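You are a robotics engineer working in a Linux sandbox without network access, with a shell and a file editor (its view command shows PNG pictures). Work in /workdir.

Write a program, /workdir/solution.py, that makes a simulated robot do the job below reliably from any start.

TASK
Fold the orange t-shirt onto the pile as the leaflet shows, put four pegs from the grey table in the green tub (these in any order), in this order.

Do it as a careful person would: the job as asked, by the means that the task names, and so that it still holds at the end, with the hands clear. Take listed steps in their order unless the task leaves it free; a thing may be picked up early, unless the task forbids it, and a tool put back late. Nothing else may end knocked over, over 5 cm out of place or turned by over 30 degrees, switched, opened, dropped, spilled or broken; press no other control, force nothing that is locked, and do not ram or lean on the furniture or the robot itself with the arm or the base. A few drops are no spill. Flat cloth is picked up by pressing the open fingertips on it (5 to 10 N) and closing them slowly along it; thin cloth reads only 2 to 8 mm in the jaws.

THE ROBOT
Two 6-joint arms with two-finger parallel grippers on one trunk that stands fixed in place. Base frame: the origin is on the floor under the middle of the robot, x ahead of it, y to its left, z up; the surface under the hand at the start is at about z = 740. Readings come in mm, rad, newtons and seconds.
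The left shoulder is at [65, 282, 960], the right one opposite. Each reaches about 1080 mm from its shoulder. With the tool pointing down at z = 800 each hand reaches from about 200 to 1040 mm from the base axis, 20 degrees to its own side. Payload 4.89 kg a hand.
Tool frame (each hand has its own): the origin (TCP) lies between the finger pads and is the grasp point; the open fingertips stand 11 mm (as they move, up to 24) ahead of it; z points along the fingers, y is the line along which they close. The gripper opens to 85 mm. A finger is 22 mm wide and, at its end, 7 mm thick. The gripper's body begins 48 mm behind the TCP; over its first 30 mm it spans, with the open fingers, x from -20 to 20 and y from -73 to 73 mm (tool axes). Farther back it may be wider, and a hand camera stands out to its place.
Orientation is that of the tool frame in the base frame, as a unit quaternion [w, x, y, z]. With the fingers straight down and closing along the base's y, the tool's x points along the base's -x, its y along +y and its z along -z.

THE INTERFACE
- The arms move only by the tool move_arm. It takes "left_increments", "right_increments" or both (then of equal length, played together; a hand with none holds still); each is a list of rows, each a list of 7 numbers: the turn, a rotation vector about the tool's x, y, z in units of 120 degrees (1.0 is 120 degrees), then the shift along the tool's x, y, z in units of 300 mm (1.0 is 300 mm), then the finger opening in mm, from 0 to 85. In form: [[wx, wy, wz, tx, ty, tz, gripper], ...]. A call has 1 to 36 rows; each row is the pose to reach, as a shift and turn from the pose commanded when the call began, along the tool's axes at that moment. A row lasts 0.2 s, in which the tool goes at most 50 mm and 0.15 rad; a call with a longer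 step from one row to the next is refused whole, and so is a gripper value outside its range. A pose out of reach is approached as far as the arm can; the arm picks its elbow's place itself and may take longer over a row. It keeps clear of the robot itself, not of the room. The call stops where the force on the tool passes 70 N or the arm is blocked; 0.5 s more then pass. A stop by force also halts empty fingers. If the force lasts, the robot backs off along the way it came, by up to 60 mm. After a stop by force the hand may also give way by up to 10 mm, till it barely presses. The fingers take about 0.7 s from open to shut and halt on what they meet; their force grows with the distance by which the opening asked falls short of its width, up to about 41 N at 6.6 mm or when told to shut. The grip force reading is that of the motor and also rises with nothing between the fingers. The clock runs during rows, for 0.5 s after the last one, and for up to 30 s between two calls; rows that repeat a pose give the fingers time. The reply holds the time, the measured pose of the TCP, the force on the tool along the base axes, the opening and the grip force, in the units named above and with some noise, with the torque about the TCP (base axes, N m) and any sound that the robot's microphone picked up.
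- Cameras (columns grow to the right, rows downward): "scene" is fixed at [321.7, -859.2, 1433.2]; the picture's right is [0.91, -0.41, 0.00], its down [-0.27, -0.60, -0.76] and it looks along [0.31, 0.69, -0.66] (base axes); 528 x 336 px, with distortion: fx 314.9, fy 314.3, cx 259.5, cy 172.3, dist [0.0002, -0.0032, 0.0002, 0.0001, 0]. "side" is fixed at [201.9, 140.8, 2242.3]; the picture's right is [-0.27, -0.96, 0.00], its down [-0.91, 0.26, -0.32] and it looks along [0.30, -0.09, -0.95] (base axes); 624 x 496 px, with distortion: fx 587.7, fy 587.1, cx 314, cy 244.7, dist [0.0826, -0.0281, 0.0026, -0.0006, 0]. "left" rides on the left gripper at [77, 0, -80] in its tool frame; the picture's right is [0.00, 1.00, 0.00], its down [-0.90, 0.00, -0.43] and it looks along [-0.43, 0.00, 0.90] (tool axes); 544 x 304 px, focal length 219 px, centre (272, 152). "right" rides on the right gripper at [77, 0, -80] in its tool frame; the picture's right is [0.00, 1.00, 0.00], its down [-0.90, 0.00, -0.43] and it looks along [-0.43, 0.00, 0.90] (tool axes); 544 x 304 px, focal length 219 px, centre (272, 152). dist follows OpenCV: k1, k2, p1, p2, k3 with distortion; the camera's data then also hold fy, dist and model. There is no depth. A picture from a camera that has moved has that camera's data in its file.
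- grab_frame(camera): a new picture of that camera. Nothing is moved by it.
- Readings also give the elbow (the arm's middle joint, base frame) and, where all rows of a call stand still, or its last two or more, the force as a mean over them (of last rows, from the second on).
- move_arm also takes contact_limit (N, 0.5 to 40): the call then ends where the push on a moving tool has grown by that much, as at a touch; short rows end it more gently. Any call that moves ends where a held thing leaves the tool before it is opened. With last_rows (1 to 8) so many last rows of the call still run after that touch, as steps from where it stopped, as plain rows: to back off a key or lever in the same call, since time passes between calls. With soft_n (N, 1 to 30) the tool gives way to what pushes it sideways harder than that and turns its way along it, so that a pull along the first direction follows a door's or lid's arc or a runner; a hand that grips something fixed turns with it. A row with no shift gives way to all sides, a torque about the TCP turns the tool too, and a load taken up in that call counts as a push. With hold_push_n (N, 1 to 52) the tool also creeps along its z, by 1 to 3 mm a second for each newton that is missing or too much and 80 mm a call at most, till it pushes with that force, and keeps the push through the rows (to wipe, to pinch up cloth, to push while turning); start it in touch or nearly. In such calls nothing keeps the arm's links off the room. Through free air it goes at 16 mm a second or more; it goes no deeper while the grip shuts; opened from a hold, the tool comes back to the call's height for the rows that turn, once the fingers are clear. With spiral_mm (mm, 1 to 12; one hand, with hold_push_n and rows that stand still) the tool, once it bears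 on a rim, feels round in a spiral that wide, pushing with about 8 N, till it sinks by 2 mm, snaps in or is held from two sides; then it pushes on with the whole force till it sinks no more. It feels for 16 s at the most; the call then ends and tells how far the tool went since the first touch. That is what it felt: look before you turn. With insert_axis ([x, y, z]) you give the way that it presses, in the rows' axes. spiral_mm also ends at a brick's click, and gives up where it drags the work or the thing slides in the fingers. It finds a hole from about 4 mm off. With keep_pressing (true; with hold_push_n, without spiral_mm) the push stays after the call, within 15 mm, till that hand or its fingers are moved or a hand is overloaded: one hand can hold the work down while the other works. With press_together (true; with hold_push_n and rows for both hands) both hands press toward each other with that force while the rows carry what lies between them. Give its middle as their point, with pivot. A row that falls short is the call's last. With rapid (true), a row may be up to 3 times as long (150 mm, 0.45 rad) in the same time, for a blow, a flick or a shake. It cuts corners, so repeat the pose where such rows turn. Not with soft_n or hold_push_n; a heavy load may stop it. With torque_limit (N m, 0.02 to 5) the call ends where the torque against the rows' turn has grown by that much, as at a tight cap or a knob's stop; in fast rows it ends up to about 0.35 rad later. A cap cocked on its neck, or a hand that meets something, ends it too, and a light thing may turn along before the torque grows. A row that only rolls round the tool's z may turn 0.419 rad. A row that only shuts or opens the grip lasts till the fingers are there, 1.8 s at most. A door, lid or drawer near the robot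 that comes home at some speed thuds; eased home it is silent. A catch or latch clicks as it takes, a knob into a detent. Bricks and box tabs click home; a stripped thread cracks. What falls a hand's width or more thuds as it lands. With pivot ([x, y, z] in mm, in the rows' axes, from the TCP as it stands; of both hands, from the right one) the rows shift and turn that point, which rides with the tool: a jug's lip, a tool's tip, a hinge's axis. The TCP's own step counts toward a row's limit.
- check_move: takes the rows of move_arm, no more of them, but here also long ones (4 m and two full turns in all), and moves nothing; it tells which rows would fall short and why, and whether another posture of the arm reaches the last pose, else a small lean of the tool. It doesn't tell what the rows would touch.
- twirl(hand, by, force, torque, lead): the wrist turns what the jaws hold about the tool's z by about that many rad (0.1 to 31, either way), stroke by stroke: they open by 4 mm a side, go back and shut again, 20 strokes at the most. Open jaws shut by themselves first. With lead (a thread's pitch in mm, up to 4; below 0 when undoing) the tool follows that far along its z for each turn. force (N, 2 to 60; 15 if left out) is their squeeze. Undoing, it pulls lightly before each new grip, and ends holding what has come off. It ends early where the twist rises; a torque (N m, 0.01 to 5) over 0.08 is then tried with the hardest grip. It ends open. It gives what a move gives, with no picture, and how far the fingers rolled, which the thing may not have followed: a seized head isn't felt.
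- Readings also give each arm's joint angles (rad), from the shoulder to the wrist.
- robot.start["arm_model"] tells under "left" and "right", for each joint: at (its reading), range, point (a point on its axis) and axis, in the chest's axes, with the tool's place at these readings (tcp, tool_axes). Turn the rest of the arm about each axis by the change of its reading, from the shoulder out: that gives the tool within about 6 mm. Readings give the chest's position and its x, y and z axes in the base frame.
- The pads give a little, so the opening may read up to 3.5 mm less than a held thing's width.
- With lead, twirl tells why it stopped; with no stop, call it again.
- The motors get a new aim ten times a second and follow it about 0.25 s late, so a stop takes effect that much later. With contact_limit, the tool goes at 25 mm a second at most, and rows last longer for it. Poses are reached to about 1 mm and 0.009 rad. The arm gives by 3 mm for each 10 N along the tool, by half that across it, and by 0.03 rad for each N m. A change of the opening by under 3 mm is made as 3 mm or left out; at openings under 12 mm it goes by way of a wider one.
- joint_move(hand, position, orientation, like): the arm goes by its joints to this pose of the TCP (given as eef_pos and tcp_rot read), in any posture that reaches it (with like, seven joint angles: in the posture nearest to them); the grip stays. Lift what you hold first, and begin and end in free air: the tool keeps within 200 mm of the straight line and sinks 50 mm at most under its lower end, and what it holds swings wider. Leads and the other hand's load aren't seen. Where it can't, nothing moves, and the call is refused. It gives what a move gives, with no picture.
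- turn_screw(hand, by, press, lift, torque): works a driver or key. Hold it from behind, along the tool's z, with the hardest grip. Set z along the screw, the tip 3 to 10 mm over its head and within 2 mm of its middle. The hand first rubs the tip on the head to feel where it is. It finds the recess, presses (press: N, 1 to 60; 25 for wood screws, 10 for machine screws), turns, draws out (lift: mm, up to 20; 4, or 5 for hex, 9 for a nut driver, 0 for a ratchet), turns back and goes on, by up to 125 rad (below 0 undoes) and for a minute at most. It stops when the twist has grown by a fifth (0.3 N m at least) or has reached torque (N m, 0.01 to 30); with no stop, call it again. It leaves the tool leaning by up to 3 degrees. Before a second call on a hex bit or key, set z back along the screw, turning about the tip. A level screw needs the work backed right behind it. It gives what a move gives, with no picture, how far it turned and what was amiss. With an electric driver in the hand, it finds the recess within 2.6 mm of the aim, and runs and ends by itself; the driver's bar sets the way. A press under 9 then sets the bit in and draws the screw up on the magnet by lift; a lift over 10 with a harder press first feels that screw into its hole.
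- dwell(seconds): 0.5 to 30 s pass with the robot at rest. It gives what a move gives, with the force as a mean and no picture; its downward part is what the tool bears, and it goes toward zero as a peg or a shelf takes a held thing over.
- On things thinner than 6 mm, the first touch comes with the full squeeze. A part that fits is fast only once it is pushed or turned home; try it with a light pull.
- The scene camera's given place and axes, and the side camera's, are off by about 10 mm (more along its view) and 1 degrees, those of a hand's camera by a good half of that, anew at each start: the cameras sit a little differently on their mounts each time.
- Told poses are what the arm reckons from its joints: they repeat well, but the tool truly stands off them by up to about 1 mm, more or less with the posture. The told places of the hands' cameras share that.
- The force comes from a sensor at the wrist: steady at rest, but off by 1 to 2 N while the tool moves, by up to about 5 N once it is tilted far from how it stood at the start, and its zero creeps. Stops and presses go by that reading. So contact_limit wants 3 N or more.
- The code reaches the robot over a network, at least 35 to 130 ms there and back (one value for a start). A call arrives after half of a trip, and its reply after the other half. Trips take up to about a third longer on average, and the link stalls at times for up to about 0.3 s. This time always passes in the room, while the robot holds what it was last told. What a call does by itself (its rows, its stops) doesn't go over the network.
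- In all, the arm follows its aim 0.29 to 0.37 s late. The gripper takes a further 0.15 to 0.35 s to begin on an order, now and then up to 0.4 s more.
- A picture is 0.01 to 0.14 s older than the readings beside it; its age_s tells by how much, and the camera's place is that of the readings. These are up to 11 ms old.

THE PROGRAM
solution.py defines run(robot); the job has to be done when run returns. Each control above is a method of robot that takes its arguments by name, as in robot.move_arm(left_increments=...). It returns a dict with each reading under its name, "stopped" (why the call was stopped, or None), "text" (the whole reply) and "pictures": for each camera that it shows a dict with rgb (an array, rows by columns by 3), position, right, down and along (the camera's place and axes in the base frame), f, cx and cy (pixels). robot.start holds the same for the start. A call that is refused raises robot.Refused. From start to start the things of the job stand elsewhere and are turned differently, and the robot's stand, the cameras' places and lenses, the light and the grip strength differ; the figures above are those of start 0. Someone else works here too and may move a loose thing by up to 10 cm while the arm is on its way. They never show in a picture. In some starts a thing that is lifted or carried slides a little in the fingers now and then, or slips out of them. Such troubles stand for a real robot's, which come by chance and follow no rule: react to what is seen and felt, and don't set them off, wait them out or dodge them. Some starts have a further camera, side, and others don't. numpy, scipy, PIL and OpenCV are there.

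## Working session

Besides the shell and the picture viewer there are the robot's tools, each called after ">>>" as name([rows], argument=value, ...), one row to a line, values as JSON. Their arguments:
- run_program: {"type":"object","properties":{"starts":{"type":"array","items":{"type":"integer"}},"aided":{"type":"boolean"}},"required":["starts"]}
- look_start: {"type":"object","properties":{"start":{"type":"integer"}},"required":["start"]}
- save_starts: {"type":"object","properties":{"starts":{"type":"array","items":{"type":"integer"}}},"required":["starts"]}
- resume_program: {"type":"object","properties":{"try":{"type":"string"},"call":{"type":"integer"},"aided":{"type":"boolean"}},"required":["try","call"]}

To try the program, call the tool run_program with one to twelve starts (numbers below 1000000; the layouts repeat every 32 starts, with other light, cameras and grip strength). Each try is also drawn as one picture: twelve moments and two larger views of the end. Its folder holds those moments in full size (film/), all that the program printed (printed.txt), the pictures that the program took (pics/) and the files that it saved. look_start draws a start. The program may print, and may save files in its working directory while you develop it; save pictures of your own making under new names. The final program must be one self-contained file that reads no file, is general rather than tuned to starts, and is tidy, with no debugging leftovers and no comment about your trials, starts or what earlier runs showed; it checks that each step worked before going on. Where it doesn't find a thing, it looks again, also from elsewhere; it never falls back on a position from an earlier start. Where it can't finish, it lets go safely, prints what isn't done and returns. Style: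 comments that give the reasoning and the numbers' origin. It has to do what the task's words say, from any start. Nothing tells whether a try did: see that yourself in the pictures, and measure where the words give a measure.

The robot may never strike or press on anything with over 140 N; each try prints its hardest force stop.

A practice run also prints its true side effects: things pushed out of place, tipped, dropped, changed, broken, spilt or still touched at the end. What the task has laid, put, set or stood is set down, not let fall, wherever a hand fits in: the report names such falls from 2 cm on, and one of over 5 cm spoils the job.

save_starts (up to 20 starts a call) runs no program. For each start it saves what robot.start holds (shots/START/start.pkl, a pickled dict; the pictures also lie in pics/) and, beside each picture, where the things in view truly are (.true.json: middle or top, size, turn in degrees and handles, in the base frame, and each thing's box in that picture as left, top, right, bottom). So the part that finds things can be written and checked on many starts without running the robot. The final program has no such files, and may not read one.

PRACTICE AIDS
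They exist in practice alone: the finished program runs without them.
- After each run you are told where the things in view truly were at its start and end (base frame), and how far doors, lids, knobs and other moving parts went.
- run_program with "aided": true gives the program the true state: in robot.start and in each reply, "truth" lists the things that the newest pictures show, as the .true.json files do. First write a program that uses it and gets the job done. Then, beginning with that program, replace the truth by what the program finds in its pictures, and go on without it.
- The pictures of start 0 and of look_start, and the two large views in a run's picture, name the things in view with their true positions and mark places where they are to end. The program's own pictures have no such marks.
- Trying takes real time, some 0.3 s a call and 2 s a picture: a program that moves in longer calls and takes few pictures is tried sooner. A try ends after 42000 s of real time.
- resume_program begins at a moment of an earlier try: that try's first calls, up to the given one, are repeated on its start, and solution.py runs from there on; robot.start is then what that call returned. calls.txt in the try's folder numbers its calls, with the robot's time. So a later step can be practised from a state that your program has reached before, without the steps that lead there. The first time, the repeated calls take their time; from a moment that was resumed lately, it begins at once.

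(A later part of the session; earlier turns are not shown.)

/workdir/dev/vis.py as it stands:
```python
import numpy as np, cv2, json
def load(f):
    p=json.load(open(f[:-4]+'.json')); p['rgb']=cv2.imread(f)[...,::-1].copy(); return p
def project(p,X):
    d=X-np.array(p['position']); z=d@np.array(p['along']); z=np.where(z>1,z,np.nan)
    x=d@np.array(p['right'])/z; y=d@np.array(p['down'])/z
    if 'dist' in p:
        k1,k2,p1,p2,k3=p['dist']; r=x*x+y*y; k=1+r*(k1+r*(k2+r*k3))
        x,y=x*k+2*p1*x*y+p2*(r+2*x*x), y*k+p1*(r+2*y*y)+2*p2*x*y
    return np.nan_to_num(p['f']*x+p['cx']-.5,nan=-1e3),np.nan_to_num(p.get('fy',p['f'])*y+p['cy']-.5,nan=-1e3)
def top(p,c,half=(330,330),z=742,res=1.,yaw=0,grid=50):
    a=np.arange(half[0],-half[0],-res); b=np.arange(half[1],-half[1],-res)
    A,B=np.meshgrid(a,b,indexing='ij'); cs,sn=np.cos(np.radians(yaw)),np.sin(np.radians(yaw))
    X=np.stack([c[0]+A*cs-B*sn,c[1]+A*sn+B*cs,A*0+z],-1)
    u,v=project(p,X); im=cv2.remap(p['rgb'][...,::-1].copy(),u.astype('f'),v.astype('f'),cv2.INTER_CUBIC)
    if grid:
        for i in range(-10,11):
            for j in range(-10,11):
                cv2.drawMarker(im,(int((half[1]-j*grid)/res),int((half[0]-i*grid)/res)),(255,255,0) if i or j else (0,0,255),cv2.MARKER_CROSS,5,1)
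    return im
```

>>> run_program(starts=[11,26,31,1,2,6,24,23,4,12,18,15], aided=true)

```text
start 11: the program ran to its end; ended at 109 s after 68 calls; force stops 0; side effects: none; picture: runs/016_start11/film.png
truly, at the start (base frame, mm): orange t-shirt middle [471.0, -229.0, 742.0], its own corners (two of the hem, then the upper outer ends) [[231.0, -75.0, 742.0], [249.0, -408.0, 742.0], [600.0, -474.0, 743.0], [571.0, 30.0, 743.0]], the middle of its top edge [674.0, -217.0, 742.0], 100% lying open; peg middle [885.0, 85.0, 748.0], turned -156.0 degrees; green tub top [447.0, 183.0, 743.0], turned 159.0 degrees; peg middle [314.0, 230.0, 748.0], turned 101.0 degrees; peg middle [761.0, -797.0, 748.0], turned -109.0 degrees; peg middle [642.0, -804.0, 748.0], turned 70.0 degrees; folded t-shirt middle [376.0, -688.0, 771.0], turned -102.0 degrees; green tub middle [447.0, 183.0, 767.0], turned 159.0 degrees; leaflet middle [831.0, -287.0, 873.0], turned -81.0 degrees; folded t-shirt middle [372.0, -700.0, 750.0], turned -104.0 degrees
truly, at the end (base frame, mm): orange t-shirt middle [421.0, -153.0, 744.0], its own corners (two of the hem, then the upper outer ends) [[634.0, 17.0, 748.0], [569.0, -277.0, 754.0], [299.0, -268.0, 749.0], [285.0, 68.0, 742.0]], the middle of its top edge [226.0, -176.0, 742.0], 90% lying open; peg middle [885.0, 85.0, 748.0], turned -156.0 degrees; green tub top [447.0, 183.0, 743.0], turned 159.0 degrees; peg middle [314.0, 230.0, 748.0], turned 101.0 degrees; peg middle [761.0, -797.0, 748.0], turned -109.0 degrees; peg middle [642.0, -804.0, 748.0], turned 70.0 degrees; green tub middle [447.0, 183.0, 767.0], turned 159.0 degrees
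The shirt is not on the pile and the pegs are not in the tub: the shirt has not the shape that it should have now.

start 26: the program ran to its end; ended at 363 s after 197 calls; force stops 0; side effects: none; picture: runs/016_start26/film.png
truly, at the start (base frame, mm): orange t-shirt middle [656.0, -31.0, 742.0], its own corners (two of the hem, then the upper outer ends) [[422.0, 131.0, 742.0], [428.0, -201.0, 742.0], [775.0, -281.0, 743.0], [766.0, 223.0, 743.0]], the middle of its top edge [859.0, -28.0, 742.0], 100% lying open; peg middle [523.0, 408.0, 748.0], turned 104.0 degrees; green tub top [864.0, 349.0, 743.0], turned -171.0 degrees; peg middle [916.0, -358.0, 748.0], turned -105.0 degrees; peg middle [593.0, 227.0, 748.0], turned -179.0 degrees; peg middle [981.0, -570.0, 748.0], turned 175.0 degrees; folded t-shirt middle [690.0, -465.0, 771.0], turned -106.0 degrees; folded t-shirt middle [686.0, -472.0, 750.0], turned -109.0 degrees; green tub middle [864.0, 349.0, 767.0], turned -171.0 degrees
truly, at the end (base frame, mm): orange t-shirt middle [668.0, -460.0, 793.0], its own corners (two of the hem, then the upper outer ends) [[770.0, -429.0, 786.0], [747.0, -540.0, 787.0], [724.0, -433.0, 796.0], [687.0, -506.0, 799.0]], the middle of its top edge [786.0, -477.0, 783.0], 30% lying open; peg middle [870.0, 332.0, 752.0], turned -169.0 degrees; green tub top [864.0, 350.0, 743.0], turned -171.0 degrees; peg middle [864.0, 366.0, 752.0], turned -170.0 degrees; peg middle [841.0, 346.0, 768.0], turned 61.0 degrees; peg middle [884.0, 353.0, 768.0], turned -125.0 degrees; leaflet middle [1091.0, -158.0, 873.0], turned -88.0 degrees
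The shirt's edges (near, far, right, left) are off the pile's by [10. -4. 13.  5.] mm.
The shirt is on the pile and the pegs are in the tub.

start 31: the program ran to its end; ended at 353 s after 198 calls; force stops 0; side effects: none; picture: runs/016_start31/film.png
truly, at the start (base frame, mm): orange t-shirt middle [690.0, -26.0, 742.0], its own corners (two of the hem, then the upper outer ends) [[445.0, 121.0, 742.0], [473.0, -211.0, 742.0], [825.0, -267.0, 743.0], [783.0, 235.0, 743.0]], the middle of its top edge [892.0, -9.0, 742.0], 100% lying open; peg middle [762.0, 415.0, 748.0], turned 65.0 degrees; green tub top [599.0, 471.0, 743.0], turned 87.0 degrees; peg middle [892.0, -349.0, 748.0], turned -83.0 degrees; peg middle [903.0, 498.0, 748.0], turned 20.0 degrees; peg middle [970.0, -456.0, 748.0], turned -55.0 degrees; green tub middle [599.0, 471.0, 767.0], turned 87.0 degrees; folded t-shirt middle [685.0, -439.0, 771.0], turned -114.0 degrees; folded t-shirt middle [679.0, -441.0, 750.0], turned -116.0 degrees
truly, at the end (base frame, mm): orange t-shirt middle [674.0, -438.0, 793.0], its own corners (two of the hem, then the upper outer ends) [[772.0, -437.0, 792.0], [735.0, -544.0, 786.0], [737.0, -425.0, 795.0], [695.0, -500.0, 796.0]], the middle of its top edge [788.0, -468.0, 783.0], 31% lying open; peg middle [619.0, 471.0, 752.0], turned 88.0 degrees; green tub top [600.0, 471.0, 743.0], turned 87.0 degrees; peg middle [584.0, 474.0, 752.0], turned -93.0 degrees; peg middle [596.0, 447.0, 768.0], turned -42.0 degrees; peg middle [600.0, 493.0, 768.0], turned -48.0 degrees; leaflet middle [1046.0, 61.0, 873.0], turned -96.0 degrees
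The shirt's edges (near, far, right, left) are off the pile's by [-3.  7. 14.  2.] mm.
The shirt is on the pile and the pegs are in the tub.

start 1: the program ran to its end; ended at 303 s after 180 calls; force stops 0; side effects: none; picture: runs/016_start1/film.png
truly, at the start (base frame, mm): orange t-shirt middle [521.0, -130.0, 742.0], its own corners (two of the hem, then the upper outer ends) [[281.0, 24.0, 742.0], [299.0, -308.0, 742.0], [649.0, -376.0, 743.0], [623.0, 128.0, 743.0]], the middle of its top edge [724.0, -119.0, 742.0], 100% lying open; peg middle [504.0, 470.0, 748.0], turned -23.0 degrees; green tub top [462.0, 285.0, 743.0], turned 52.0 degrees; peg middle [759.0, 192.0, 748.0], turned 170.0 degrees; peg middle [945.0, -542.0, 748.0], turned -14.0 degrees; peg middle [706.0, -484.0, 748.0], turned -162.0 degrees; green tub middle [462.0, 285.0, 767.0], turned 52.0 degrees; folded t-shirt middle [422.0, -546.0, 771.0], turned -81.0 degrees; folded t-shirt middle [424.0, -549.0, 750.0], turned -84.0 degrees
truly, at the end (base frame, mm): orange t-shirt middle [398.0, -553.0, 793.0], its own corners (two of the hem, then the upper outer ends) [[472.0, -495.0, 785.0], [503.0, -594.0, 788.0], [458.0, -513.0, 793.0], [433.0, -594.0, 799.0]], the middle of its top edge [515.0, -532.0, 783.0], 29% lying open; peg middle [477.0, 276.0, 752.0], turned 50.0 degrees; green tub top [461.0, 286.0, 743.0], turned 52.0 degrees; peg middle [448.0, 298.0, 752.0], turned -128.0 degrees; peg middle [445.0, 271.0, 768.0], turned 102.0 degrees; peg middle [473.0, 305.0, 768.0], turned -83.0 degrees; leaflet middle [890.0, -141.0, 873.0], turned -97.0 degrees
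The shirt's edges (near, far, right, left) are off the pile's by [ 13. -10.  18.   1.] mm.
The shirt is on the pile and the pegs are in the tub.

start 2: the program ran to its end; ended at 319 s after 182 calls; force stops 0; side effects: none; picture: runs/016_start2/film.png
truly, at the start (base frame, mm): orange t-shirt middle [513.0, -2.0, 742.0], its own corners (two of the hem, then the upper outer ends) [[281.0, 164.0, 742.0], [282.0, -169.0, 742.0], [628.0, -254.0, 743.0], [627.0, 250.0, 743.0]], the middle of its top edge [716.0, -2.0, 742.0], 100% lying open; peg middle [659.0, -370.0, 748.0], turned 27.0 degrees; peg middle [754.0, 523.0, 748.0], turned 157.0 degrees; peg middle [942.0, 390.0, 748.0], turned 10.0 degrees; peg middle [663.0, -514.0, 748.0], turned 87.0 degrees; green tub middle [461.0, 428.0, 767.0], turned 17.0 degrees; folded t-shirt middle [420.0, -458.0, 771.0], turned -99.0 degrees; folded t-shirt middle [417.0, -472.0, 750.0], turned -102.0 degrees
truly, at the end (base frame, mm): orange t-shirt middle [392.0, -452.0, 791.0], its own corners (two of the hem, then the upper outer ends) [[496.0, -391.0, 790.0], [483.0, -528.0, 788.0], [436.0, -423.0, 791.0], [419.0, -493.0, 796.0]], the middle of its top edge [509.0, -459.0, 783.0], 31% lying open; peg middle [467.0, 413.0, 752.0], turned -163.0 degrees; green tub top [460.0, 430.0, 743.0], turned 17.0 degrees; peg middle [455.0, 447.0, 752.0], turned 17.0 degrees; peg middle [440.0, 431.0, 768.0], turned -112.0 degrees; peg middle [480.0, 437.0, 768.0], turned 62.0 degrees; leaflet middle [891.0, -62.0, 873.0], turned -82.0 degrees
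The shirt's edges (near, far, right, left) are off the pile's by [ 17. -16.   8.  18.] mm.
The shirt is on the pile and the pegs are in the tub.

start 6: the program ran to its end; ended at 313 s after 180 calls; force stops 0; side effects: none; picture: runs/016_start6/film.png
truly, at the start (base frame, mm): orange t-shirt middle [464.0, -46.0, 742.0], its own corners (two of the hem, then the upper outer ends) [[225.0, 110.0, 742.0], [240.0, -223.0, 742.0], [590.0, -293.0, 743.0], [567.0, 211.0, 743.0]], the middle of its top edge [667.0, -37.0, 742.0], 100% lying open; peg middle [654.0, 418.0, 748.0], turned 80.0 degrees; green tub top [398.0, 266.0, 743.0], turned -28.0 degrees; peg middle [937.0, -401.0, 748.0], turned -169.0 degrees; peg middle [938.0, 291.0, 748.0], turned -10.0 degrees; peg middle [795.0, -419.0, 748.0], turned -122.0 degrees; folded t-shirt middle [418.0, -466.0, 771.0], turned -82.0 degrees; folded t-shirt middle [420.0, -469.0, 750.0], turned -84.0 degrees; green tub middle [398.0, 266.0, 767.0], turned -28.0 degrees; leaflet middle [809.0, -69.0, 873.0], turned -89.0 degrees
truly, at the end (base frame, mm): orange t-shirt middle [395.0, -463.0, 791.0], its own corners (two of the hem, then the upper outer ends) [[476.0, -376.0, 788.0], [501.0, -496.0, 787.0], [432.0, -404.0, 789.0], [442.0, -502.0, 798.0]], the middle of its top edge [509.0, -432.0, 783.0], 30% lying open; peg middle [389.0, 250.0, 752.0], turned 152.0 degrees; green tub top [398.0, 266.0, 743.0], turned -28.0 degrees; peg middle [406.0, 281.0, 752.0], turned -28.0 degrees; peg middle [378.0, 279.0, 768.0], turned -155.0 degrees; peg middle [416.0, 257.0, 768.0], turned 17.0 degrees; leaflet middle [752.0, -26.0, 873.0], turned -106.0 degrees
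The shirt's edges (near, far, right, left) are off the pile's by [16. -6. -1. 15.] mm.
The shirt is on the pile and the pegs are in the tub.

start 24: the program ran to its end; ended at 320 s after 180 calls; force stops 0; side effects: none; picture: runs/016_start24/film.png
truly, at the start (base frame, mm): orange t-shirt middle [711.0, 131.0, 742.0], its own corners (two of the hem, then the upper outer ends) [[484.0, 303.0, 742.0], [476.0, -30.0, 742.0], [820.0, -124.0, 743.0], [832.0, 380.0, 743.0]], the middle of its top edge [914.0, 126.0, 742.0], 100% lying open; peg middle [953.0, -351.0, 748.0], turned 45.0 degrees; green tub top [688.0, 474.0, 743.0], turned 52.0 degrees; peg middle [897.0, 520.0, 748.0], turned -39.0 degrees; peg middle [1072.0, -309.0, 748.0], turned -143.0 degrees; peg middle [848.0, 648.0, 748.0], turned -62.0 degrees; green tub middle [688.0, 474.0, 767.0], turned 52.0 degrees
truly, at the end (base frame, mm): orange t-shirt middle [631.0, -245.0, 792.0], its own corners (two of the hem, then the upper outer ends) [[740.0, -186.0, 785.0], [713.0, -327.0, 786.0], [687.0, -209.0, 788.0], [646.0, -303.0, 795.0]], the middle of its top edge [751.0, -253.0, 783.0], 31% lying open; peg middle [702.0, 462.0, 752.0], turned 51.0 degrees; green tub top [688.0, 474.0, 743.0], turned 52.0 degrees; peg middle [674.0, 483.0, 752.0], turned 52.0 degrees; peg middle [671.0, 455.0, 768.0], turned -75.0 degrees; peg middle [699.0, 488.0, 768.0], turned 97.0 degrees; leaflet middle [1127.0, 179.0, 873.0], turned -100.0 degrees
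The shirt's edges (near, far, right, left) are off the pile's by [ 4.  0. 17.  6.] mm.
The shirt is on the pile and the pegs are in the tub.

start 23: the program ran to its end; ended at 367 s after 240 calls; force stops 0; side effects: none; picture: runs/016_start23/film.png
truly, at the start (base frame, mm): orange t-shirt middle [721.0, 70.0, 742.0], its own corners (two of the hem, then the upper outer ends) [[481.0, 224.0, 742.0], [499.0, -108.0, 742.0], [849.0, -176.0, 743.0], [823.0, 328.0, 743.0]], the middle of its top edge [924.0, 81.0, 742.0], 100% lying open; peg middle [611.0, -505.0, 748.0], turned 95.0 degrees; green tub top [646.0, 367.0, 743.0], turned -180.0 degrees; peg middle [906.0, 432.0, 748.0], turned -71.0 degrees; peg middle [947.0, -468.0, 748.0], turned -116.0 degrees; peg middle [734.0, 639.0, 748.0], turned 8.0 degrees; green tub middle [646.0, 367.0, 767.0], turned -180.0 degrees; folded t-shirt middle [647.0, -308.0, 771.0], turned -85.0 degrees; folded t-shirt middle [649.0, -314.0, 750.0], turned -88.0 degrees
truly, at the end (base frame, mm): orange t-shirt middle [626.0, -311.0, 793.0], its own corners (two of the hem, then the upper outer ends) [[716.0, -250.0, 788.0], [718.0, -390.0, 789.0], [678.0, -260.0, 795.0], [661.0, -361.0, 796.0]], the middle of its top edge [741.0, -282.0, 783.0], 31% lying open; peg middle [645.0, 347.0, 752.0], turned 0.0 degrees; green tub top [646.0, 367.0, 743.0], turned -180.0 degrees; peg middle [645.0, 382.0, 752.0], turned 2.0 degrees; peg middle [624.0, 366.0, 768.0], turned 45.0 degrees; peg middle [611.0, -505.0, 748.0], turned 95.0 degrees; folded t-shirt middle [646.0, -308.0, 771.0], turned -85.0 degrees; folded t-shirt middle [649.0, -314.0, 750.0], turned -88.0 degrees; green tub middle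 [646.0, 367.0, 767.0], turned -180.0 degrees
The shirt's edges (near, far, right, left) are off the pile's by [11. -7. 19.  5.] mm.
Not all pegs are in the tub: 3 went in and 0 lie on the table.

start 4: the program ran to its end; ended at 360 s after 191 calls; force stops 0; side effects: none; picture: runs/016_start4/film.png
truly, at the start (base frame, mm): orange t-shirt middle [671.0, -30.0, 742.0], its own corners (two of the hem, then the upper outer ends) [[431.0, 124.0, 742.0], [449.0, -208.0, 742.0], [799.0, -276.0, 743.0], [773.0, 228.0, 743.0]], the middle of its top edge [874.0, -19.0, 742.0], 100% lying open; peg middle [885.0, -288.0, 748.0], turned -62.0 degrees; green tub top [593.0, 442.0, 743.0], turned 66.0 degrees; peg middle [712.0, -629.0, 748.0], turned 13.0 degrees; peg middle [1024.0, 353.0, 748.0], turned 60.0 degrees; peg middle [882.0, 514.0, 748.0], turned -68.0 degrees; green tub middle [593.0, 442.0, 767.0], turned 66.0 degrees; folded t-shirt middle [638.0, -449.0, 771.0], turned -88.0 degrees
truly, at the end (base frame, mm): orange t-shirt middle [630.0, -448.0, 792.0], its own corners (two of the hem, then the upper outer ends) [[720.0, -386.0, 791.0], [720.0, -494.0, 788.0], [675.0, -404.0, 790.0], [671.0, -481.0, 799.0]], the middle of its top edge [750.0, -435.0, 783.0], 31% lying open; peg middle [615.0, 435.0, 752.0], turned -112.0 degrees; green tub top [595.0, 441.0, 743.0], turned 66.0 degrees; peg middle [581.0, 444.0, 752.0], turned -115.0 degrees; peg middle [586.0, 421.0, 768.0], turned -63.0 degrees; peg middle [606.0, 461.0, 768.0], turned -69.0 degrees; leaflet middle [1033.0, 20.0, 873.0], turned -86.0 degrees
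The shirt's edges (near, far, right, left) are off the pile's by [-0.  6.  3. 10.] mm.
The shirt is on the pile and the pegs are in the tub.

start 12: the program ran to its end; ended at 317 s after 182 calls; force stops 0; side effects: none; picture: runs/016_start12/film.png
truly, at the start (base frame, mm): orange t-shirt middle [621.0, 20.0, 742.0], its own corners (two of the hem, then the upper outer ends) [[381.0, 174.0, 742.0], [399.0, -158.0, 742.0], [749.0, -226.0, 743.0], [723.0, 278.0, 743.0]], the middle of its top edge [824.0, 31.0, 742.0], 100% lying open; peg middle [867.0, -420.0, 748.0], turned 16.0 degrees; green tub top [806.0, 389.0, 743.0], turned 145.0 degrees; peg middle [781.0, -269.0, 748.0], turned 174.0 degrees; peg middle [925.0, 100.0, 748.0], turned -99.0 degrees; peg middle [588.0, 579.0, 748.0], turned -131.0 degrees; folded t-shirt middle [553.0, -353.0, 771.0], turned -87.0 degrees; green tub middle [806.0, 389.0, 767.0], turned 145.0 degrees; folded t-shirt middle [555.0, -359.0, 750.0], turned -89.0 degrees
truly, at the end (base frame, mm): orange t-shirt middle [541.0, -354.0, 792.0], its own corners (two of the hem, then the upper outer ends) [[625.0, -300.0, 789.0], [631.0, -401.0, 789.0], [586.0, -305.0, 791.0], [588.0, -398.0, 803.0]], the middle of its top edge [662.0, -337.0, 783.0], 31% lying open; peg middle [819.0, 408.0, 752.0], turned 147.0 degrees; green tub top [806.0, 388.0, 743.0], turned 145.0 degrees; peg middle [799.0, 375.0, 752.0], turned -34.0 degrees; peg middle [826.0, 373.0, 768.0], turned -163.0 degrees; peg middle [788.0, 398.0, 768.0], turned 10.0 degrees; leaflet middle [1069.0, 66.0, 873.0], turned -90.0 degrees
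The shirt's edges (near, far, right, left) are off the pile's by [3. 4. 8. 6.] mm.
The shirt is on the pile and the pegs are in the tub.

start 18: the program ran to its end; ended at 331 s after 187 calls; force stops 0; side effects: none; picture: runs/016_start18/film.png
truly, at the start (base frame, mm): orange t-shirt middle [671.0, 20.0, 742.0], its own corners (two of the hem, then the upper outer ends) [[431.0, 174.0, 742.0], [449.0, -158.0, 742.0], [799.0, -226.0, 743.0], [773.0, 278.0, 743.0]], the middle of its top edge [874.0, 31.0, 742.0], 100% lying open; peg middle [701.0, 590.0, 748.0], turned 31.0 degrees; green tub top [560.0, 406.0, 743.0], turned -77.0 degrees; peg middle [886.0, -582.0, 748.0], turned 19.0 degrees; peg middle [849.0, 297.0, 748.0], turned -139.0 degrees; peg middle [1110.0, -372.0, 748.0], turned 51.0 degrees; green tub middle [560.0, 406.0, 767.0], turned -77.0 degrees; folded t-shirt middle [678.0, -406.0, 771.0], turned -74.0 degrees; folded t-shirt middle [680.0, -409.0, 750.0], turned -77.0 degrees
truly, at the end (base frame, mm): orange t-shirt middle [670.0, -410.0, 793.0], its own corners (two of the hem, then the upper outer ends) [[747.0, -341.0, 789.0], [766.0, -435.0, 787.0], [718.0, -358.0, 793.0], [715.0, -450.0, 799.0]], the middle of its top edge [783.0, -369.0, 783.0], 30% lying open; peg middle [560.0, 526.0, 752.0], turned -53.0 degrees; green tub top [541.0, 522.0, 743.0], turned -53.0 degrees; peg middle [531.0, 507.0, 752.0], turned 126.0 degrees; peg middle [553.0, 503.0, 768.0], turned -4.0 degrees; peg middle [528.0, 541.0, 768.0], turned -8.0 degrees; leaflet middle [808.0, 349.0, 873.0], turned 173.0 degrees
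The shirt's edges (near, far, right, left) are off the pile's by [-2.  6.  4.  3.] mm.
The shirt is on the pile and the pegs are in the tub.

start 15: the program ran to its end; ended at 144 s after 85 calls; force stops 0; side effects: none; picture: runs/016_start15/film.png
truly, at the start (base frame, mm): orange t-shirt middle [687.0, -8.0, 742.0], its own corners (two of the hem, then the upper outer ends) [[454.0, 156.0, 742.0], [458.0, -177.0, 742.0], [804.0, -259.0, 743.0], [799.0, 246.0, 743.0]], the middle of its top edge [890.0, -6.0, 742.0], 100% lying open; peg middle [922.0, -498.0, 748.0], turned 34.0 degrees; green tub top [506.0, 473.0, 743.0], turned -96.0 degrees; peg middle [820.0, -415.0, 748.0], turned -21.0 degrees; peg middle [895.0, 439.0, 748.0], turned 16.0 degrees; peg middle [1021.0, 286.0, 748.0], turned -158.0 degrees; folded t-shirt middle [553.0, -340.0, 771.0], turned -88.0 degrees; folded t-shirt middle [553.0, -348.0, 750.0], turned -91.0 degrees; green tub middle [506.0, 473.0, 767.0], turned -96.0 degrees
truly, at the end (base frame, mm): orange t-shirt middle [520.0, -567.0, 752.0], its own corners (two of the hem, then the upper outer ends) [[377.0, -497.0, 748.0], [567.0, -463.0, 756.0], [475.0, -528.0, 745.0], [563.0, -519.0, 760.0]], the middle of its top edge [540.0, -450.0, 748.0], 32% lying open; peg middle [922.0, -498.0, 748.0], turned 34.0 degrees; green tub top [506.0, 473.0, 743.0], turned -96.0 degrees; peg middle [820.0, -415.0, 748.0], turned -21.0 degrees; peg middle [895.0, 439.0, 748.0], turned 16.0 degrees; peg middle [1021.0, 286.0, 748.0], turned -158.0 degrees; folded t-shirt middle [553.0, -340.0, 771.0], turned -88.0 degrees; folded t-shirt middle [552.0, -348.0, 750.0], turned -91.0 degrees
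The shirt is not on the pile and the pegs are not in the tub: a move ended early (stopped in row 15 (left hand): the held thing left the tool; the commanded pose is now the measured one).
```

```bash
cd /workdir; python dev/finals.py /tmp/f.png 016 26 31 1 2 6 24 23 4 12 18; grep -h PILE runs/016_start*/log.txt; grep -h "TRUTH.*folded" runs/016_start{26,31}/log.txt | cut -c1-220
```

```text
26 top 812.0 corners [[83, 102], [-126, 90], [-119, -89], [90, -93]] hem [[70, 57, 786], [75, -56, 787]] misfit [15.0, -6.0, 6.0, 12.0]
31 top 811.0 corners [[94, 103], [-113, 86], [-105, -93], [106, -82]] hem [[81, 37, 792], [87, -76, 786]] misfit [5.0, 3.0, 11.0, 6.0]
1 top 813.0 corners [[80, -111], [83, 88], [-127, 92], [-126, -86]] hem [[57, 41, 785], [72, -61, 788]] misfit [13.0, -10.0, 18.0, 1.0]
2 top 811.0 corners [[69, 107], [-130, 88], [-123, -91], [78, -96]] hem [[65, 77, 790], [73, -61, 788]] misfit [17.0, -16.0, 8.0, 18.0]
6 top 809.0 corners [[95, -81], [76, 106], [-130, 86], [-115, -91]] hem [[71, 78, 788], [77, -44, 787]] misfit [16.0, -6.0, -1.0, 15.0]
24 top 815.0 corners [[86, 99], [-109, 94], [-116, -89], [91, -100]] hem [[89, 65, 785], [74, -77, 786]] misfit [4.0, 0.0, 17.0, 6.0]
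23 top 813.0 corners [[92, -93], [88, 96], [-119, 92], [-123, -85]] hem [[75, 51, 788], [62, -89, 789]] misfit [11.0, -7.0, 19.0, 5.0]
4 top 813.0 corners [[105, -93], [97, 104], [-110, 92], [-110, -90]] hem [[84, 58, 791], [79, -50, 788]] misfit [-0.0, 6.0, 3.0, 10.0]
12 top 810.0 corners [[103, -94], [96, 96], [-115, 87], [-110, -92]] hem [[75, 47, 789], [74, -55, 789]] misfit [3.0, 4.0, 8.0, 6.0]
18 top 814.0 corners [[104, -93], [100, 92], [-110, 84], [-113, -88]] hem [[85, 42, 789], [76, -54, 787]] misfit [-2.0, 6.0, 4.0, 3.0]
PILE [ 422.4 -545.   740. ] 9.3 misfit [ 13. -10.  18.   1.]
PILE [ 553.4 -352.2  740. ] 4.4 misfit [3. 4. 8. 6.]
PILE [ 677.7 -405.5  740. ] 16.8 misfit [-2.  6.  4.  3.]
PILE [ 420.  -457.5  740. ] -8.4 misfit [ 17. -16.   8.  18.]
PILE [ 647.1 -308.6  740. ] 6.3 misfit [11. -7. 19.  5.]
PILE [ 646.  -243.6  740. ] -4.9 misfit [ 4.  0. 17.  6.]
PILE [ 577.  -438.1  740. ] -14.5 misfit [10. -4. 13.  5.]
PILE [ 688.4 -466.9  740. ] -14.5 misfit [15. -6.  6. 12.]
PILE [ 585.8 -400.2  740. ] -22.4 misfit [-3.  7. 14.  2.]
PILE [ 683.3 -440.4  740. ] -22.4 misfit [ 5.  3. 11.  6.]
PILE [ 638.6 -447.   740. ] 2.3 misfit [-0.  6.  3. 10.]
PILE [ 417.8 -464.4  740. ] 9.1 misfit [16. -6. -1. 15.]
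TRUTH {'name': 'folded t-shirt', 'centre': [578.0, -438.0, 771.0], 'size': [189.0, 229.0, 21.0], 'yaw': -106.0, 'tilt': 0, 'foot_top_z': [761.0, 782.0]}
TRUTH {'name': 'folded t-shirt', 'centre': [576.0, -445.0, 750.0], 'size': [189.0, 229.0, 21.0], 'yaw': -109.0, 'tilt': 0, 'foot_top_z': [738.0, 762.0]}
TRUTH {'name': 'folded t-shirt', 'centre': [687.0, -462.0, 771.0], 'size': [189.0, 229.0, 21.0], 'yaw': -103.0, 'tilt': 0, 'foot_top_z': [761.0, 782.0]}
TRUTH {'name': 'folded t-shirt', 'centre': [685.0, -471.0, 750.0], 'size': [189.0, 229.0, 21.0], 'yaw': -106.0, 'tilt': 0, 'foot_top_z': [738.0, 762.0]}
TRUTH {'name': 'folded t-shirt', 'centre': [587.0, -400.0, 771.0], 'size': [189.0, 229.0, 21.0], 'yaw': -113.0, 'tilt': 0, 'foot_top_z': [761.0, 782.0]}
TRUTH {'name': 'folded t-shirt', 'centre': [582.0, -404.0, 750.0], 'size': [189.0, 229.0, 21.0], 'yaw': -115.0, 'tilt': 0, 'foot_top_z': [738.0, 762.0]}
TRUTH {'name': 'folded t-shirt', 'centre': [681.0, -436.0, 771.0], 'size': [189.0, 229.0, 21.0], 'yaw': -111.0, 'tilt': 0, 'foot_top_z': [761.0, 782.0]}
TRUTH {'name': 'folded t-shirt', 'centre': [677.0, -441.0, 750.0], 'size': [189.0, 229.0, 21.0], 'yaw': -114.0, 'tilt': 0, 'foot_top_z': [738.0, 762.0]}
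```

View /tmp/f.png

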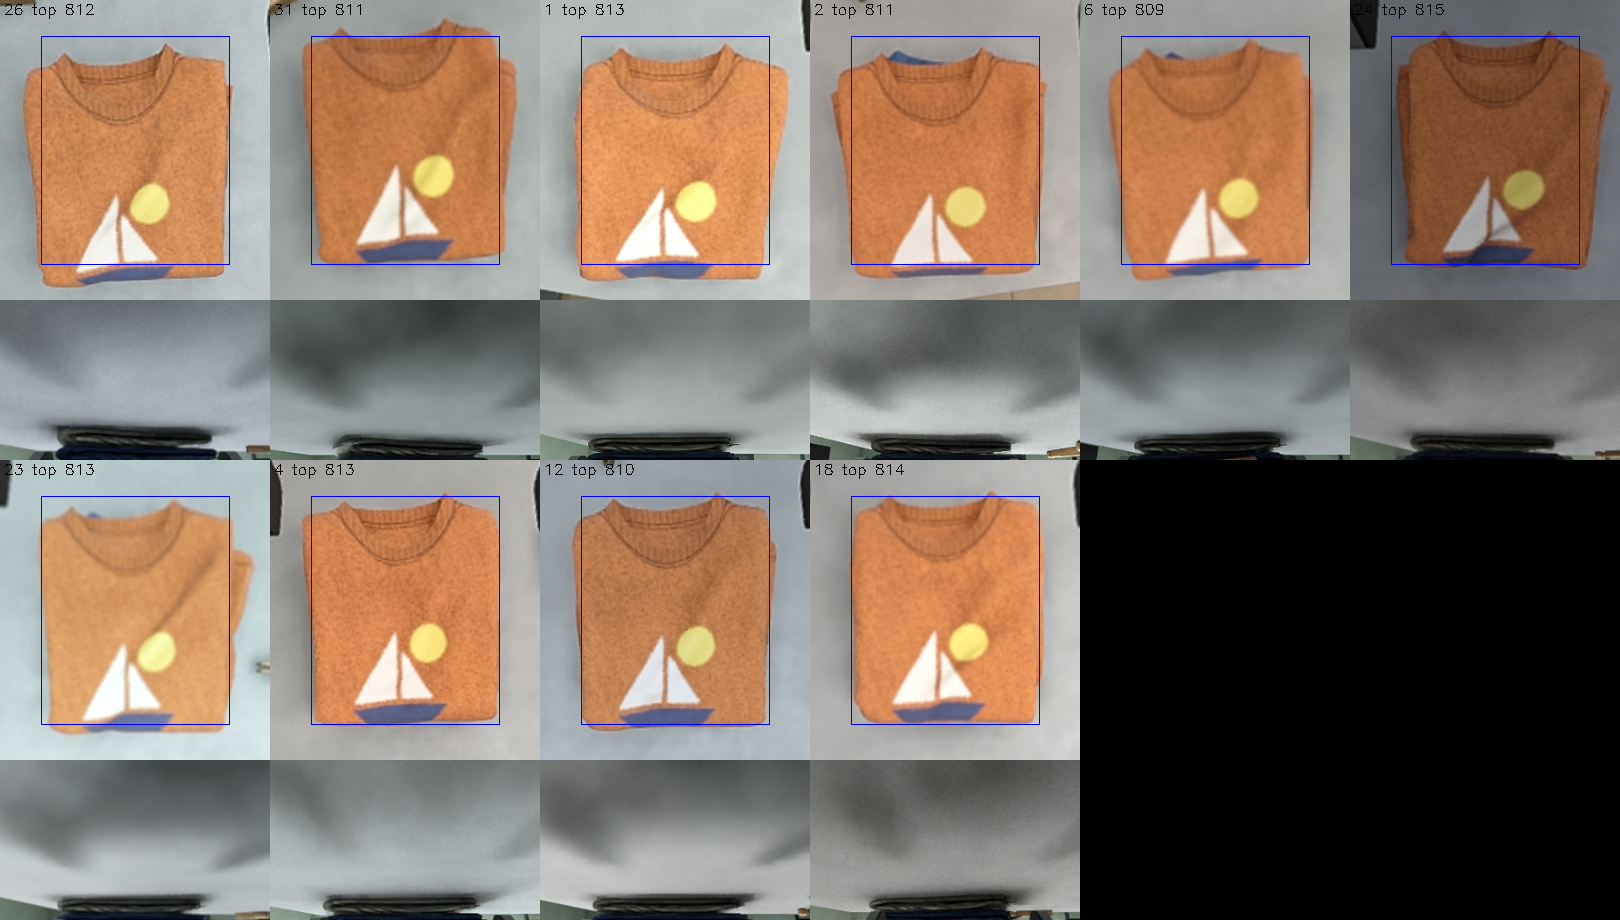

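```bash
cd /workdir; tail -12 runs/016_start15/log.txt | cut -c1-330; echo; grep -n "lay_on_pile" runs/016_start{2,12}/log.txt | grep -v "pic\|travel" | cut -d: -f3- | cut -c1-250; python dev/stages.py /tmp/s.png 016 2.2 11 15 23 24
```

```text
   pic 36 left attempt.see_shirt.look
   pic 37 right attempt.see_shirt.look
124.4 1646s attempt.lay_on_pile.take_hold.travel.travel l tip[681 129  61] err[-1.2 -0.6 -1. ] w42.5 f[0 0 0] r tip[680 -11  61] err[-0.2 -1.5 -0.6] w42.1 f[ 0 -1  0]  
   pic 38 left attempt.lay_on_pile.take_hold
   pic 39 right attempt.lay_on_pile.take_hold
125.9 1677s attempt.lay_on_pile.take_hold l tip[662 130   7] err[-0.4 -0.1  0. ] w42.5 f[0 0 1] r tip[665 -11   7] err[-0.4  0.1 -0.6] w42.1 f[ 0 -1  1]  
129.0 1845s attempt.lay_on_pile.take_hold l tip[643 130   7] err[1.3 0.1 4. ] w7.6 f[ 2 -1  7] r tip[646 -10   7] err[1.2 0.6 4.7] w7.2 f[2 2 6]  
131.7 1951s attempt.lay_on_pile l tip[510 132 280] err[-1.2 -0.6 -2.5] w7.2 f[0 0 0] r tip[508  -8 280] err[-1.6 -0.3 -3.2] w7.2 f[ 0  0 -1]  
136.9 2143s attempt.lay_on_pile l tip[ 470 -280   54] err[ 0.8 -0.4 -0.6] w7.6 f[3 0 6] r tip[ 472 -420   54] err[-0.7 -0.3 -0.6] w7.6 f[3 1 5]  
140.7 2327s attempt.lay_on_pile.slide_off r tip[ 462 -531  141] err[-1.2 -0.8 -2.8] w29.5 f[0 0 0] stopped in row 15 (left hand): the held thing left the tool; the commanded pose is now the measured one ['stopped in row 15 (left hand): the held thing left the tool; the commanded pose is now the measured one']
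143.0 2358s let_go l tip[ 470 -280  150] err[-0.3  0.1 -3.9] w29.9 f[1 0 0]  
144.5 2361s let_go r tip[ 462 -531  150] err[-0.2  0.2  0.3] w29.5 f[0 0 0]  

123.0 1560s attempt.lay_on_pile.take_hold l tip[486  67   7] err[-0.1  0.4  0.7] w42.0 f[1 0 1] r tip[480 -73   7] err[ 0.6 -0.1  0. ] w42.4 f[0 0 2]  
126.1 1681s attempt.lay_on_pile.take_hold l tip[467  68   7] err[ 1.2 -0.1  4.1] w7.6 f[ 2 -1  6] r tip[460 -72   6] err[0.3 0.6 3.7] w8.0 f[2 0 6]  
128.9 1811s attempt.lay_on_pile l tip[333  73 280] err[-0.3 -0.9 -2.5] w7.2 f[ 0 -1  0] r tip[327 -66 280] err[-0.2 -1.4 -1.8] w8.0 f[0 0 0]  
134.4 2046s attempt.lay_on_pile l tip[ 350 -379   54] err[-0.1 -0.2 -0.5] w7.6 f[ 4 -2  8] r tip[ 330 -518   54] err[ 1.  -0.9 -1.3] w8.0 f[2 0 4]  
138.3 2263s attempt.lay_on_pile.slide_off r tip[ 299 -625  144] err[ 2.   0.2 -2.5] w30.0 f[0 0 1]  
142.8 2400s attempt.lay_on_pile.slide_off l tip[ 351 -268  144] err[-1.2  0.1 -3.5] w30.4 f[0 0 0]  
126.2 1660s attempt.lay_on_pile.take_hold l tip[590 112   7] err[-0.4  0.1  0. ] w42.0 f[0 0 1] r tip[594 -28   7] err[-0.3 -0.6  0.2] w42.3 f[ 0 -1  2]  
129.4 1830s attempt.lay_on_pile.take_hold l tip[572 112   7] err[ 2.1 -0.3  4.2] w8.1 f[ 2 -1  7] r tip[574 -27   7] err[0.6 0.5 4.2] w7.6 f[2 1 8]  
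132.2 1963s attempt.lay_on_pile l tip[437 112 280] err[-1.5  0.7 -2.3] w8.1 f[ 0 -1 -1] r tip[437 -28 280] err[ 0.   0.8 -1.1] w7.3 f[0 0 0]  
137.6 2166s attempt.lay_on_pile l tip[ 468 -292   54] err[-2.   0.3 -0.3] w8.1 f[3 0 6] r tip[ 475 -431   54] err[-1.6  0.1  0.6] w7.6 f[1 0 2]  
141.5 2381s attempt.lay_on_pile.slide_off r tip[ 468 -542  144] err[-1.6  0.1  0.6] w29.7 f[0 0 0]  
145.3 2483s attempt.lay_on_pile.slide_off l tip[ 444 -183  144] err[-2.6  1.  -2.9] w30.0 f[ 0 -1  0]  
```

View /tmp/s.png

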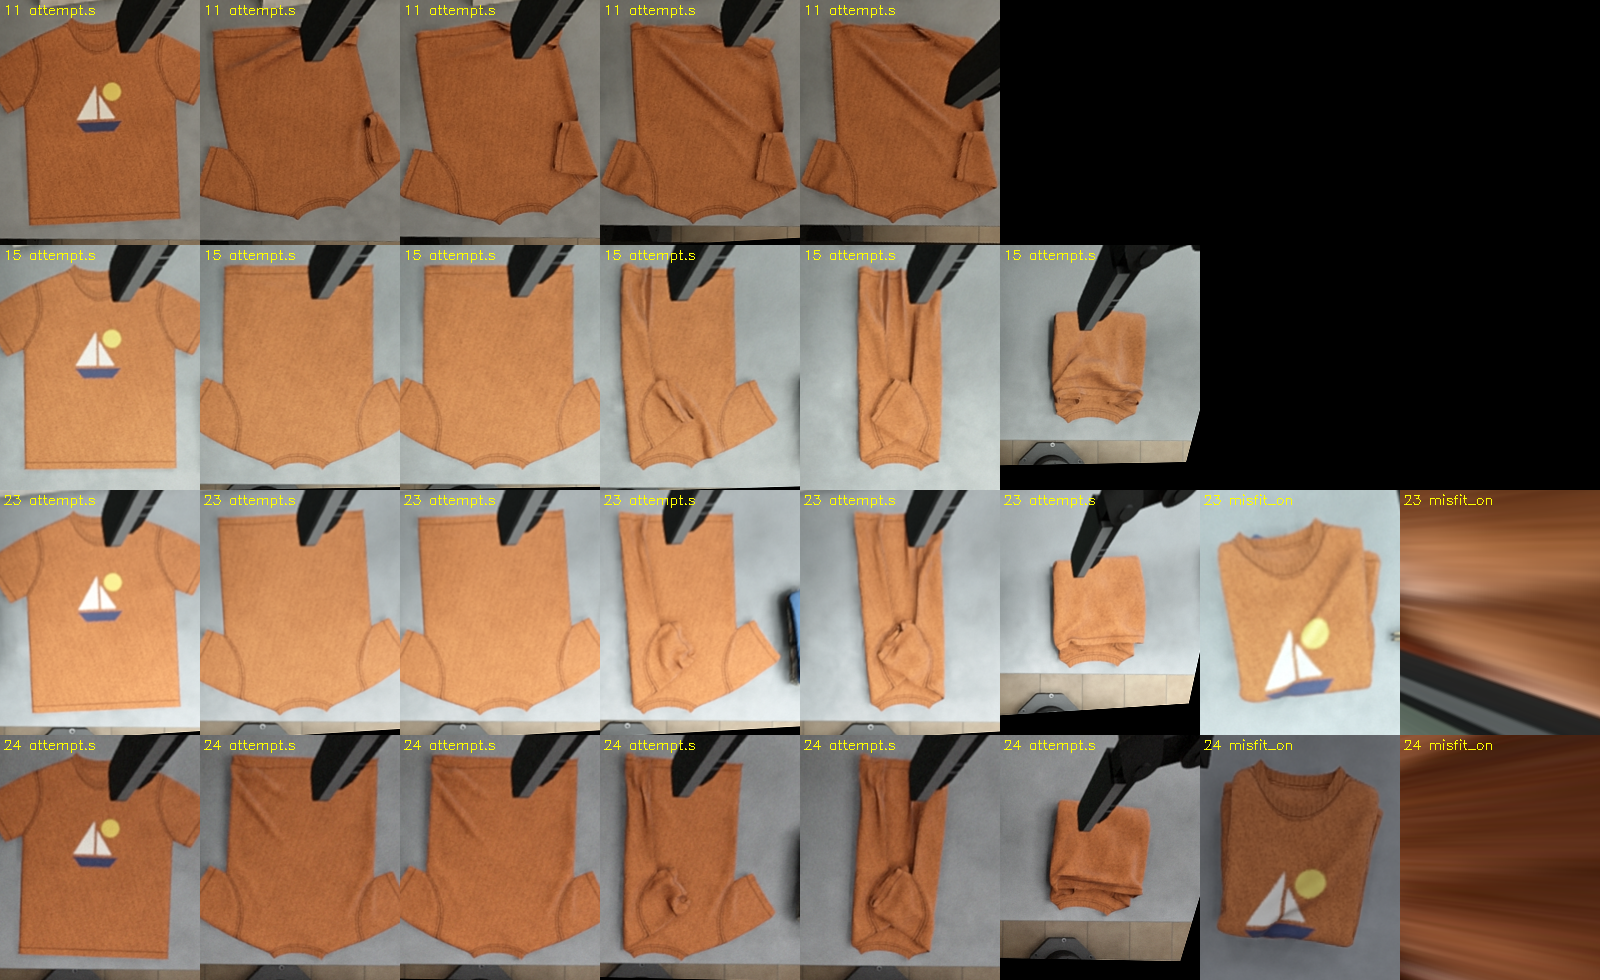

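View /workdir/runs/016_start18/film.png

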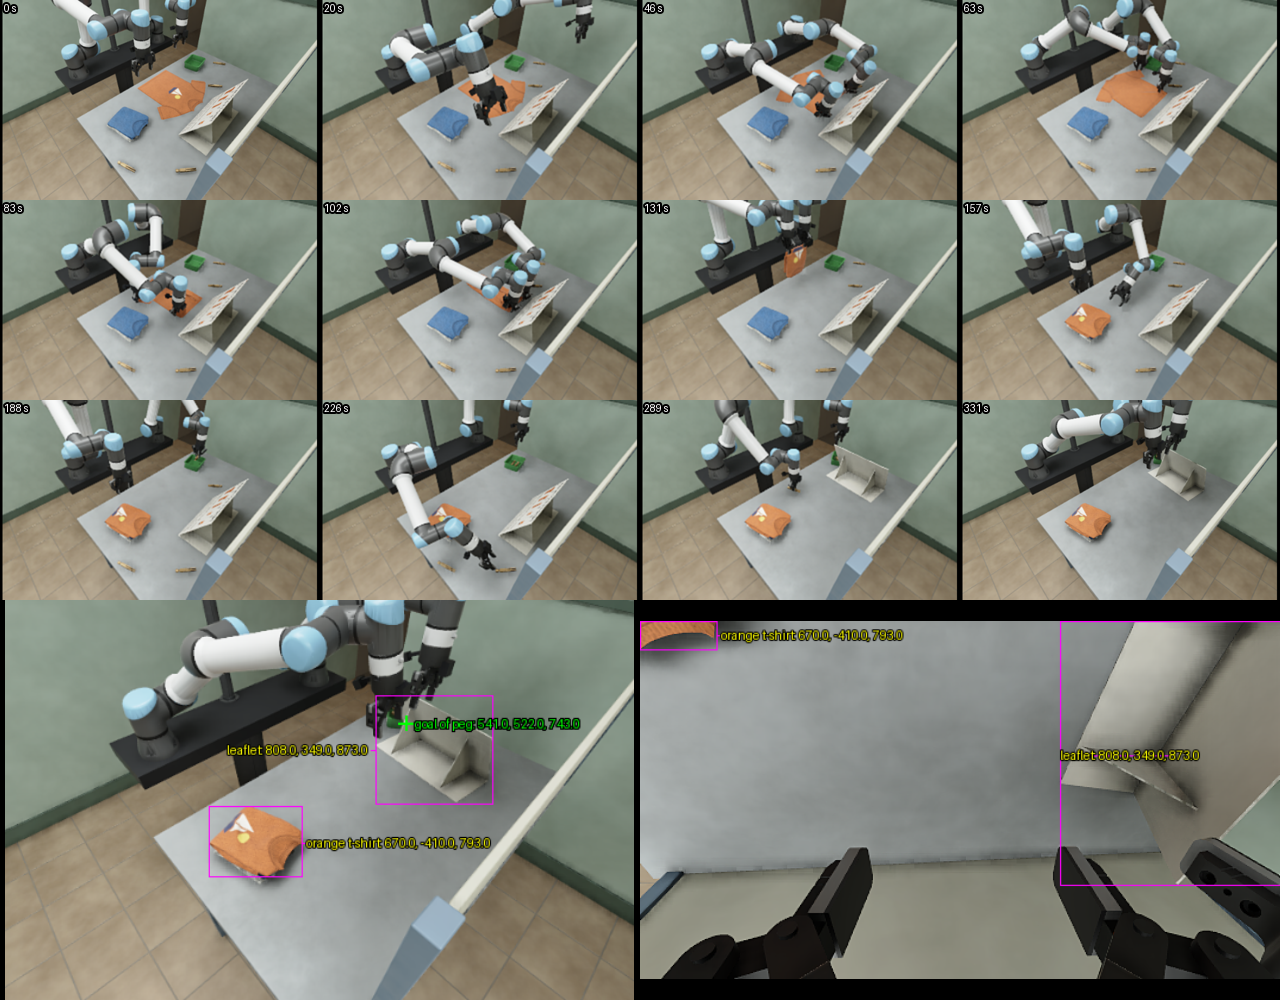

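```bash
cd /workdir; awk '$1+0>222 && $1+0<292 || /pic/' runs/016_start18/log.txt | awk '/^2[2-9]/{p=1} p' | cut -c1-230 | head -60; ls runs/016_start18 runs/016_start18/film; python -c "
import pickle; print(pickle.load(open('dev/leaf.pkl','rb')))"
```

```text
222.6 2656s move_peg.stand_by.travel.travel l tip[570 396 220] err[-0.1  0.1  0.4] w60.4 f[ 1  1 -1]  
226.1 2663s move_peg.pass_on.pick_peg.travel.travel r tip[1058 -406   66] err[ 0.9  0.2 -1.1] w60.4 f[-1  0  0]  
   pic 54 right move_peg.pass_on.pick_peg
227.9 2668s move_peg.pass_on.pick_peg r tip[1094 -381   29] err[-0.8  0.8  0.1] w40.4 f[-1 -1  0]  
229.5 2671s move_peg.pass_on.pick_peg r tip[1106 -376   13] err[-0.7  1.   1. ] w40.4 f[-1 -1  2]  
231.6 2676s move_peg.pass_on.pick_peg r tip[1107 -376   12] err[-0.2  0.  -1.2] w16.1 f[-1  0  0]  
232.8 2680s move_peg.pass_on.pick_peg r tip[1080 -384   47] err[-0.3 -0.  -1.3] w16.1 f[-1 -1  0]  
240.2 2708s move_peg.pass_on.carry_peg.travel r tip[555 -95  27] err[ 0.5 -0.3 -2.7] w16.3 f[0 0 0]  
241.8 2713s move_peg.pass_on.set_down r tip[556 -95  11] err[ 0.9 -0.2  5.1] w16.1 f[ 0 -1  0] stopped in row 1 (right hand): the force on the tool changed by as much as was asked; the commanded pose now lies on the row's line, as
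244.5 2718s move_peg.pass_on.set_down r tip[556 -96 110] err[0.3 0.2 0.5] w25.9 f[-1  0  0]  
247.3 2723s move_peg.pass_on.stand_by.travel.travel r tip[ 610 -363  220] err[0.8 1.2 1.5] w60.8 f[0 0 0]  
251.1 2730s move_peg.put_in_tub.pick_peg.travel.travel l tip[565 -85  76] err[-0.7  0.1 -2.2] w60.4 f[1 0 0]  
   pic 55 left move_peg.put_in_tub.pick_peg
252.7 2733s move_peg.put_in_tub.pick_peg l tip[565 -91  24] err[ 1.   0.8 -0. ] w40.4 f[1 0 0]  
254.3 2736s move_peg.put_in_tub.pick_peg l tip[565 -90   2] err[0.6 0.9 0.5] w40.4 f[1 0 1]  
256.5 2741s move_peg.put_in_tub.pick_peg l tip[565 -90   1] err[-0.1  0.   0. ] w16.1 f[1 0 0]  
257.6 2744s move_peg.put_in_tub.pick_peg l tip[565 -90  46] err[-0.3  0.1 -0.1] w16.1 f[ 0  0 -1]  
260.8 2757s move_peg.put_in_tub.carry_peg.travel l tip[565 384  86] err[0.2 0.3 0. ] w16.1 f[ 0 -1 -1]  
   pic 56 left move_peg.put_in_tub
263.3 2766s move_peg.put_in_tub.carry_peg.travel l tip[520 401 300] err[-0.1 -0.4  0.3] w16.1 f[1 0 0]  
   pic 57 left move_peg.put_in_tub
265.9 2777s move_peg.put_in_tub.carry_peg.travel l tip[561 475  86] err[ 0.4 -0.4 -0.7] w16.1 f[ 1 -1 -1]  
   pic 58 left move_peg.put_in_tub
267.0 2782s move_peg.put_in_tub l tip[564 475  68] err[0.9 0.6 0.6] w16.1 f[0 1 0]  
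269.9 2793s move_peg.put_in_tub.set_down l tip[565 475  21] err[0.6 0.2 7.2] w16.1 f[1 0 1] stopped in row 2 (left hand): the force on the tool changed by as much as was asked; the commanded pose now lies on the row's line, as far
272.5 2801s move_peg.put_in_tub.set_down l tip[565 475 110] err[-0.4  0.  -0.2] w25.9 f[ 1  1 -2]  
274.6 2806s move_peg.stand_by.travel.travel l tip[570 396 220] err[ 0.3 -0.9 -0.6] w60.0 f[ 1  0 -1]  
277.6 2813s move_peg.pass_on.pick_peg.travel.travel r tip[ 882 -581   76] err[0.9 1.2 0.8] w60.8 f[-1  0  0]  
   pic 59 right move_peg.pass_on.pick_peg
279.3 2818s move_peg.pass_on.pick_peg r tip[ 889 -581   24] err[-0.7 -0.3 -0.4] w40.8 f[0 0 0]  
280.9 2822s move_peg.pass_on.pick_peg r tip[ 888 -581    2] err[-1.1 -0.2  0.4] w40.8 f[-1  0  1]  
283.0 2830s move_peg.pass_on.pick_peg r tip[ 888 -581    1] err[0. 0. 0.] w16.1 f[-1  0  0]  
284.1 2834s move_peg.pass_on.pick_peg r tip[ 888 -581   46] err[ 0.2  0.5 -0.7] w16.1 f[-1  0  0]  
289.2 2854s move_peg.pass_on.carry_peg.travel r tip[564 -86  16] err[-1.8 -1.4 -0.3] w16.1 f[-1  0  0]  
290.8 2862s move_peg.pass_on.set_down r tip[562 -87   0] err[-1.6 -1.2  5.7] w16.1 f[-1  0  1] stopped in row 1 (right hand): the force on the tool changed by as much as was asked; the commanded pose now lies on the row's line, as
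300.2 2888s move_peg.put_in_tub.pick_peg.travel.travel l tip[565 -85  76] err[-1.6 -0.9 -1.8] w60.0 f[1 0 0]  
   pic 60 left move_peg.put_in_tub.pick_peg
302.2 2894s move_peg.put_in_tub.pick_peg l tip[564 -85  24] err[0.3 1.  0.1] w40.0 f[2 0 1]  
303.8 2898s move_peg.put_in_tub.pick_peg l tip[565 -84   2] err[0.6 0.8 0.1] w40.0 f[1 0 0]  
305.9 2905s move_peg.put_in_tub.pick_peg l tip[565 -84   0] err[0.  0.  0.1] w16.1 f[0 0 0]  
307.0 2911s move_peg.put_in_tub.pick_peg l tip[565 -85  45] err[-0.2  0.3  0. ] w16.1 f[ 1  0 -1]  
   pic 61 left move_peg.put_in_tub
   pic 62 left move_peg.put_in_tub
   pic 63 left look_round.look
   pic 64 right look_round.look
   pic 65 left look_round.look
   pic 66 right look_round.look
   pic 67 left look_round.look
   pic 68 right look_round.look
   pic 69 left look_round.look
   pic 70 right look_round.look
runs/016_start18:
calls.txt
film
film.png
log.txt
pics
printed.txt
solution.py

runs/016_start18/film:
00_0s.png
01_20s.png
02_46s.png
03_63s.png
04_83s.png
05_102s.png
06_131s.png
07_157s.png
08_188s.png
09_226s.png
10_289s.png
11_331s.pngTraceback (most recent call last):
  File "<string>", line 2, in <module>
    import pickle; print(pickle.load(open('dev/leaf.pkl','rb')))
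                                     ~~~~^^^^^^^^^^^^^^^^^^^^^
FileNotFoundError: [Errno 2] No such file or directory: 'dev/leaf.pkl'
```

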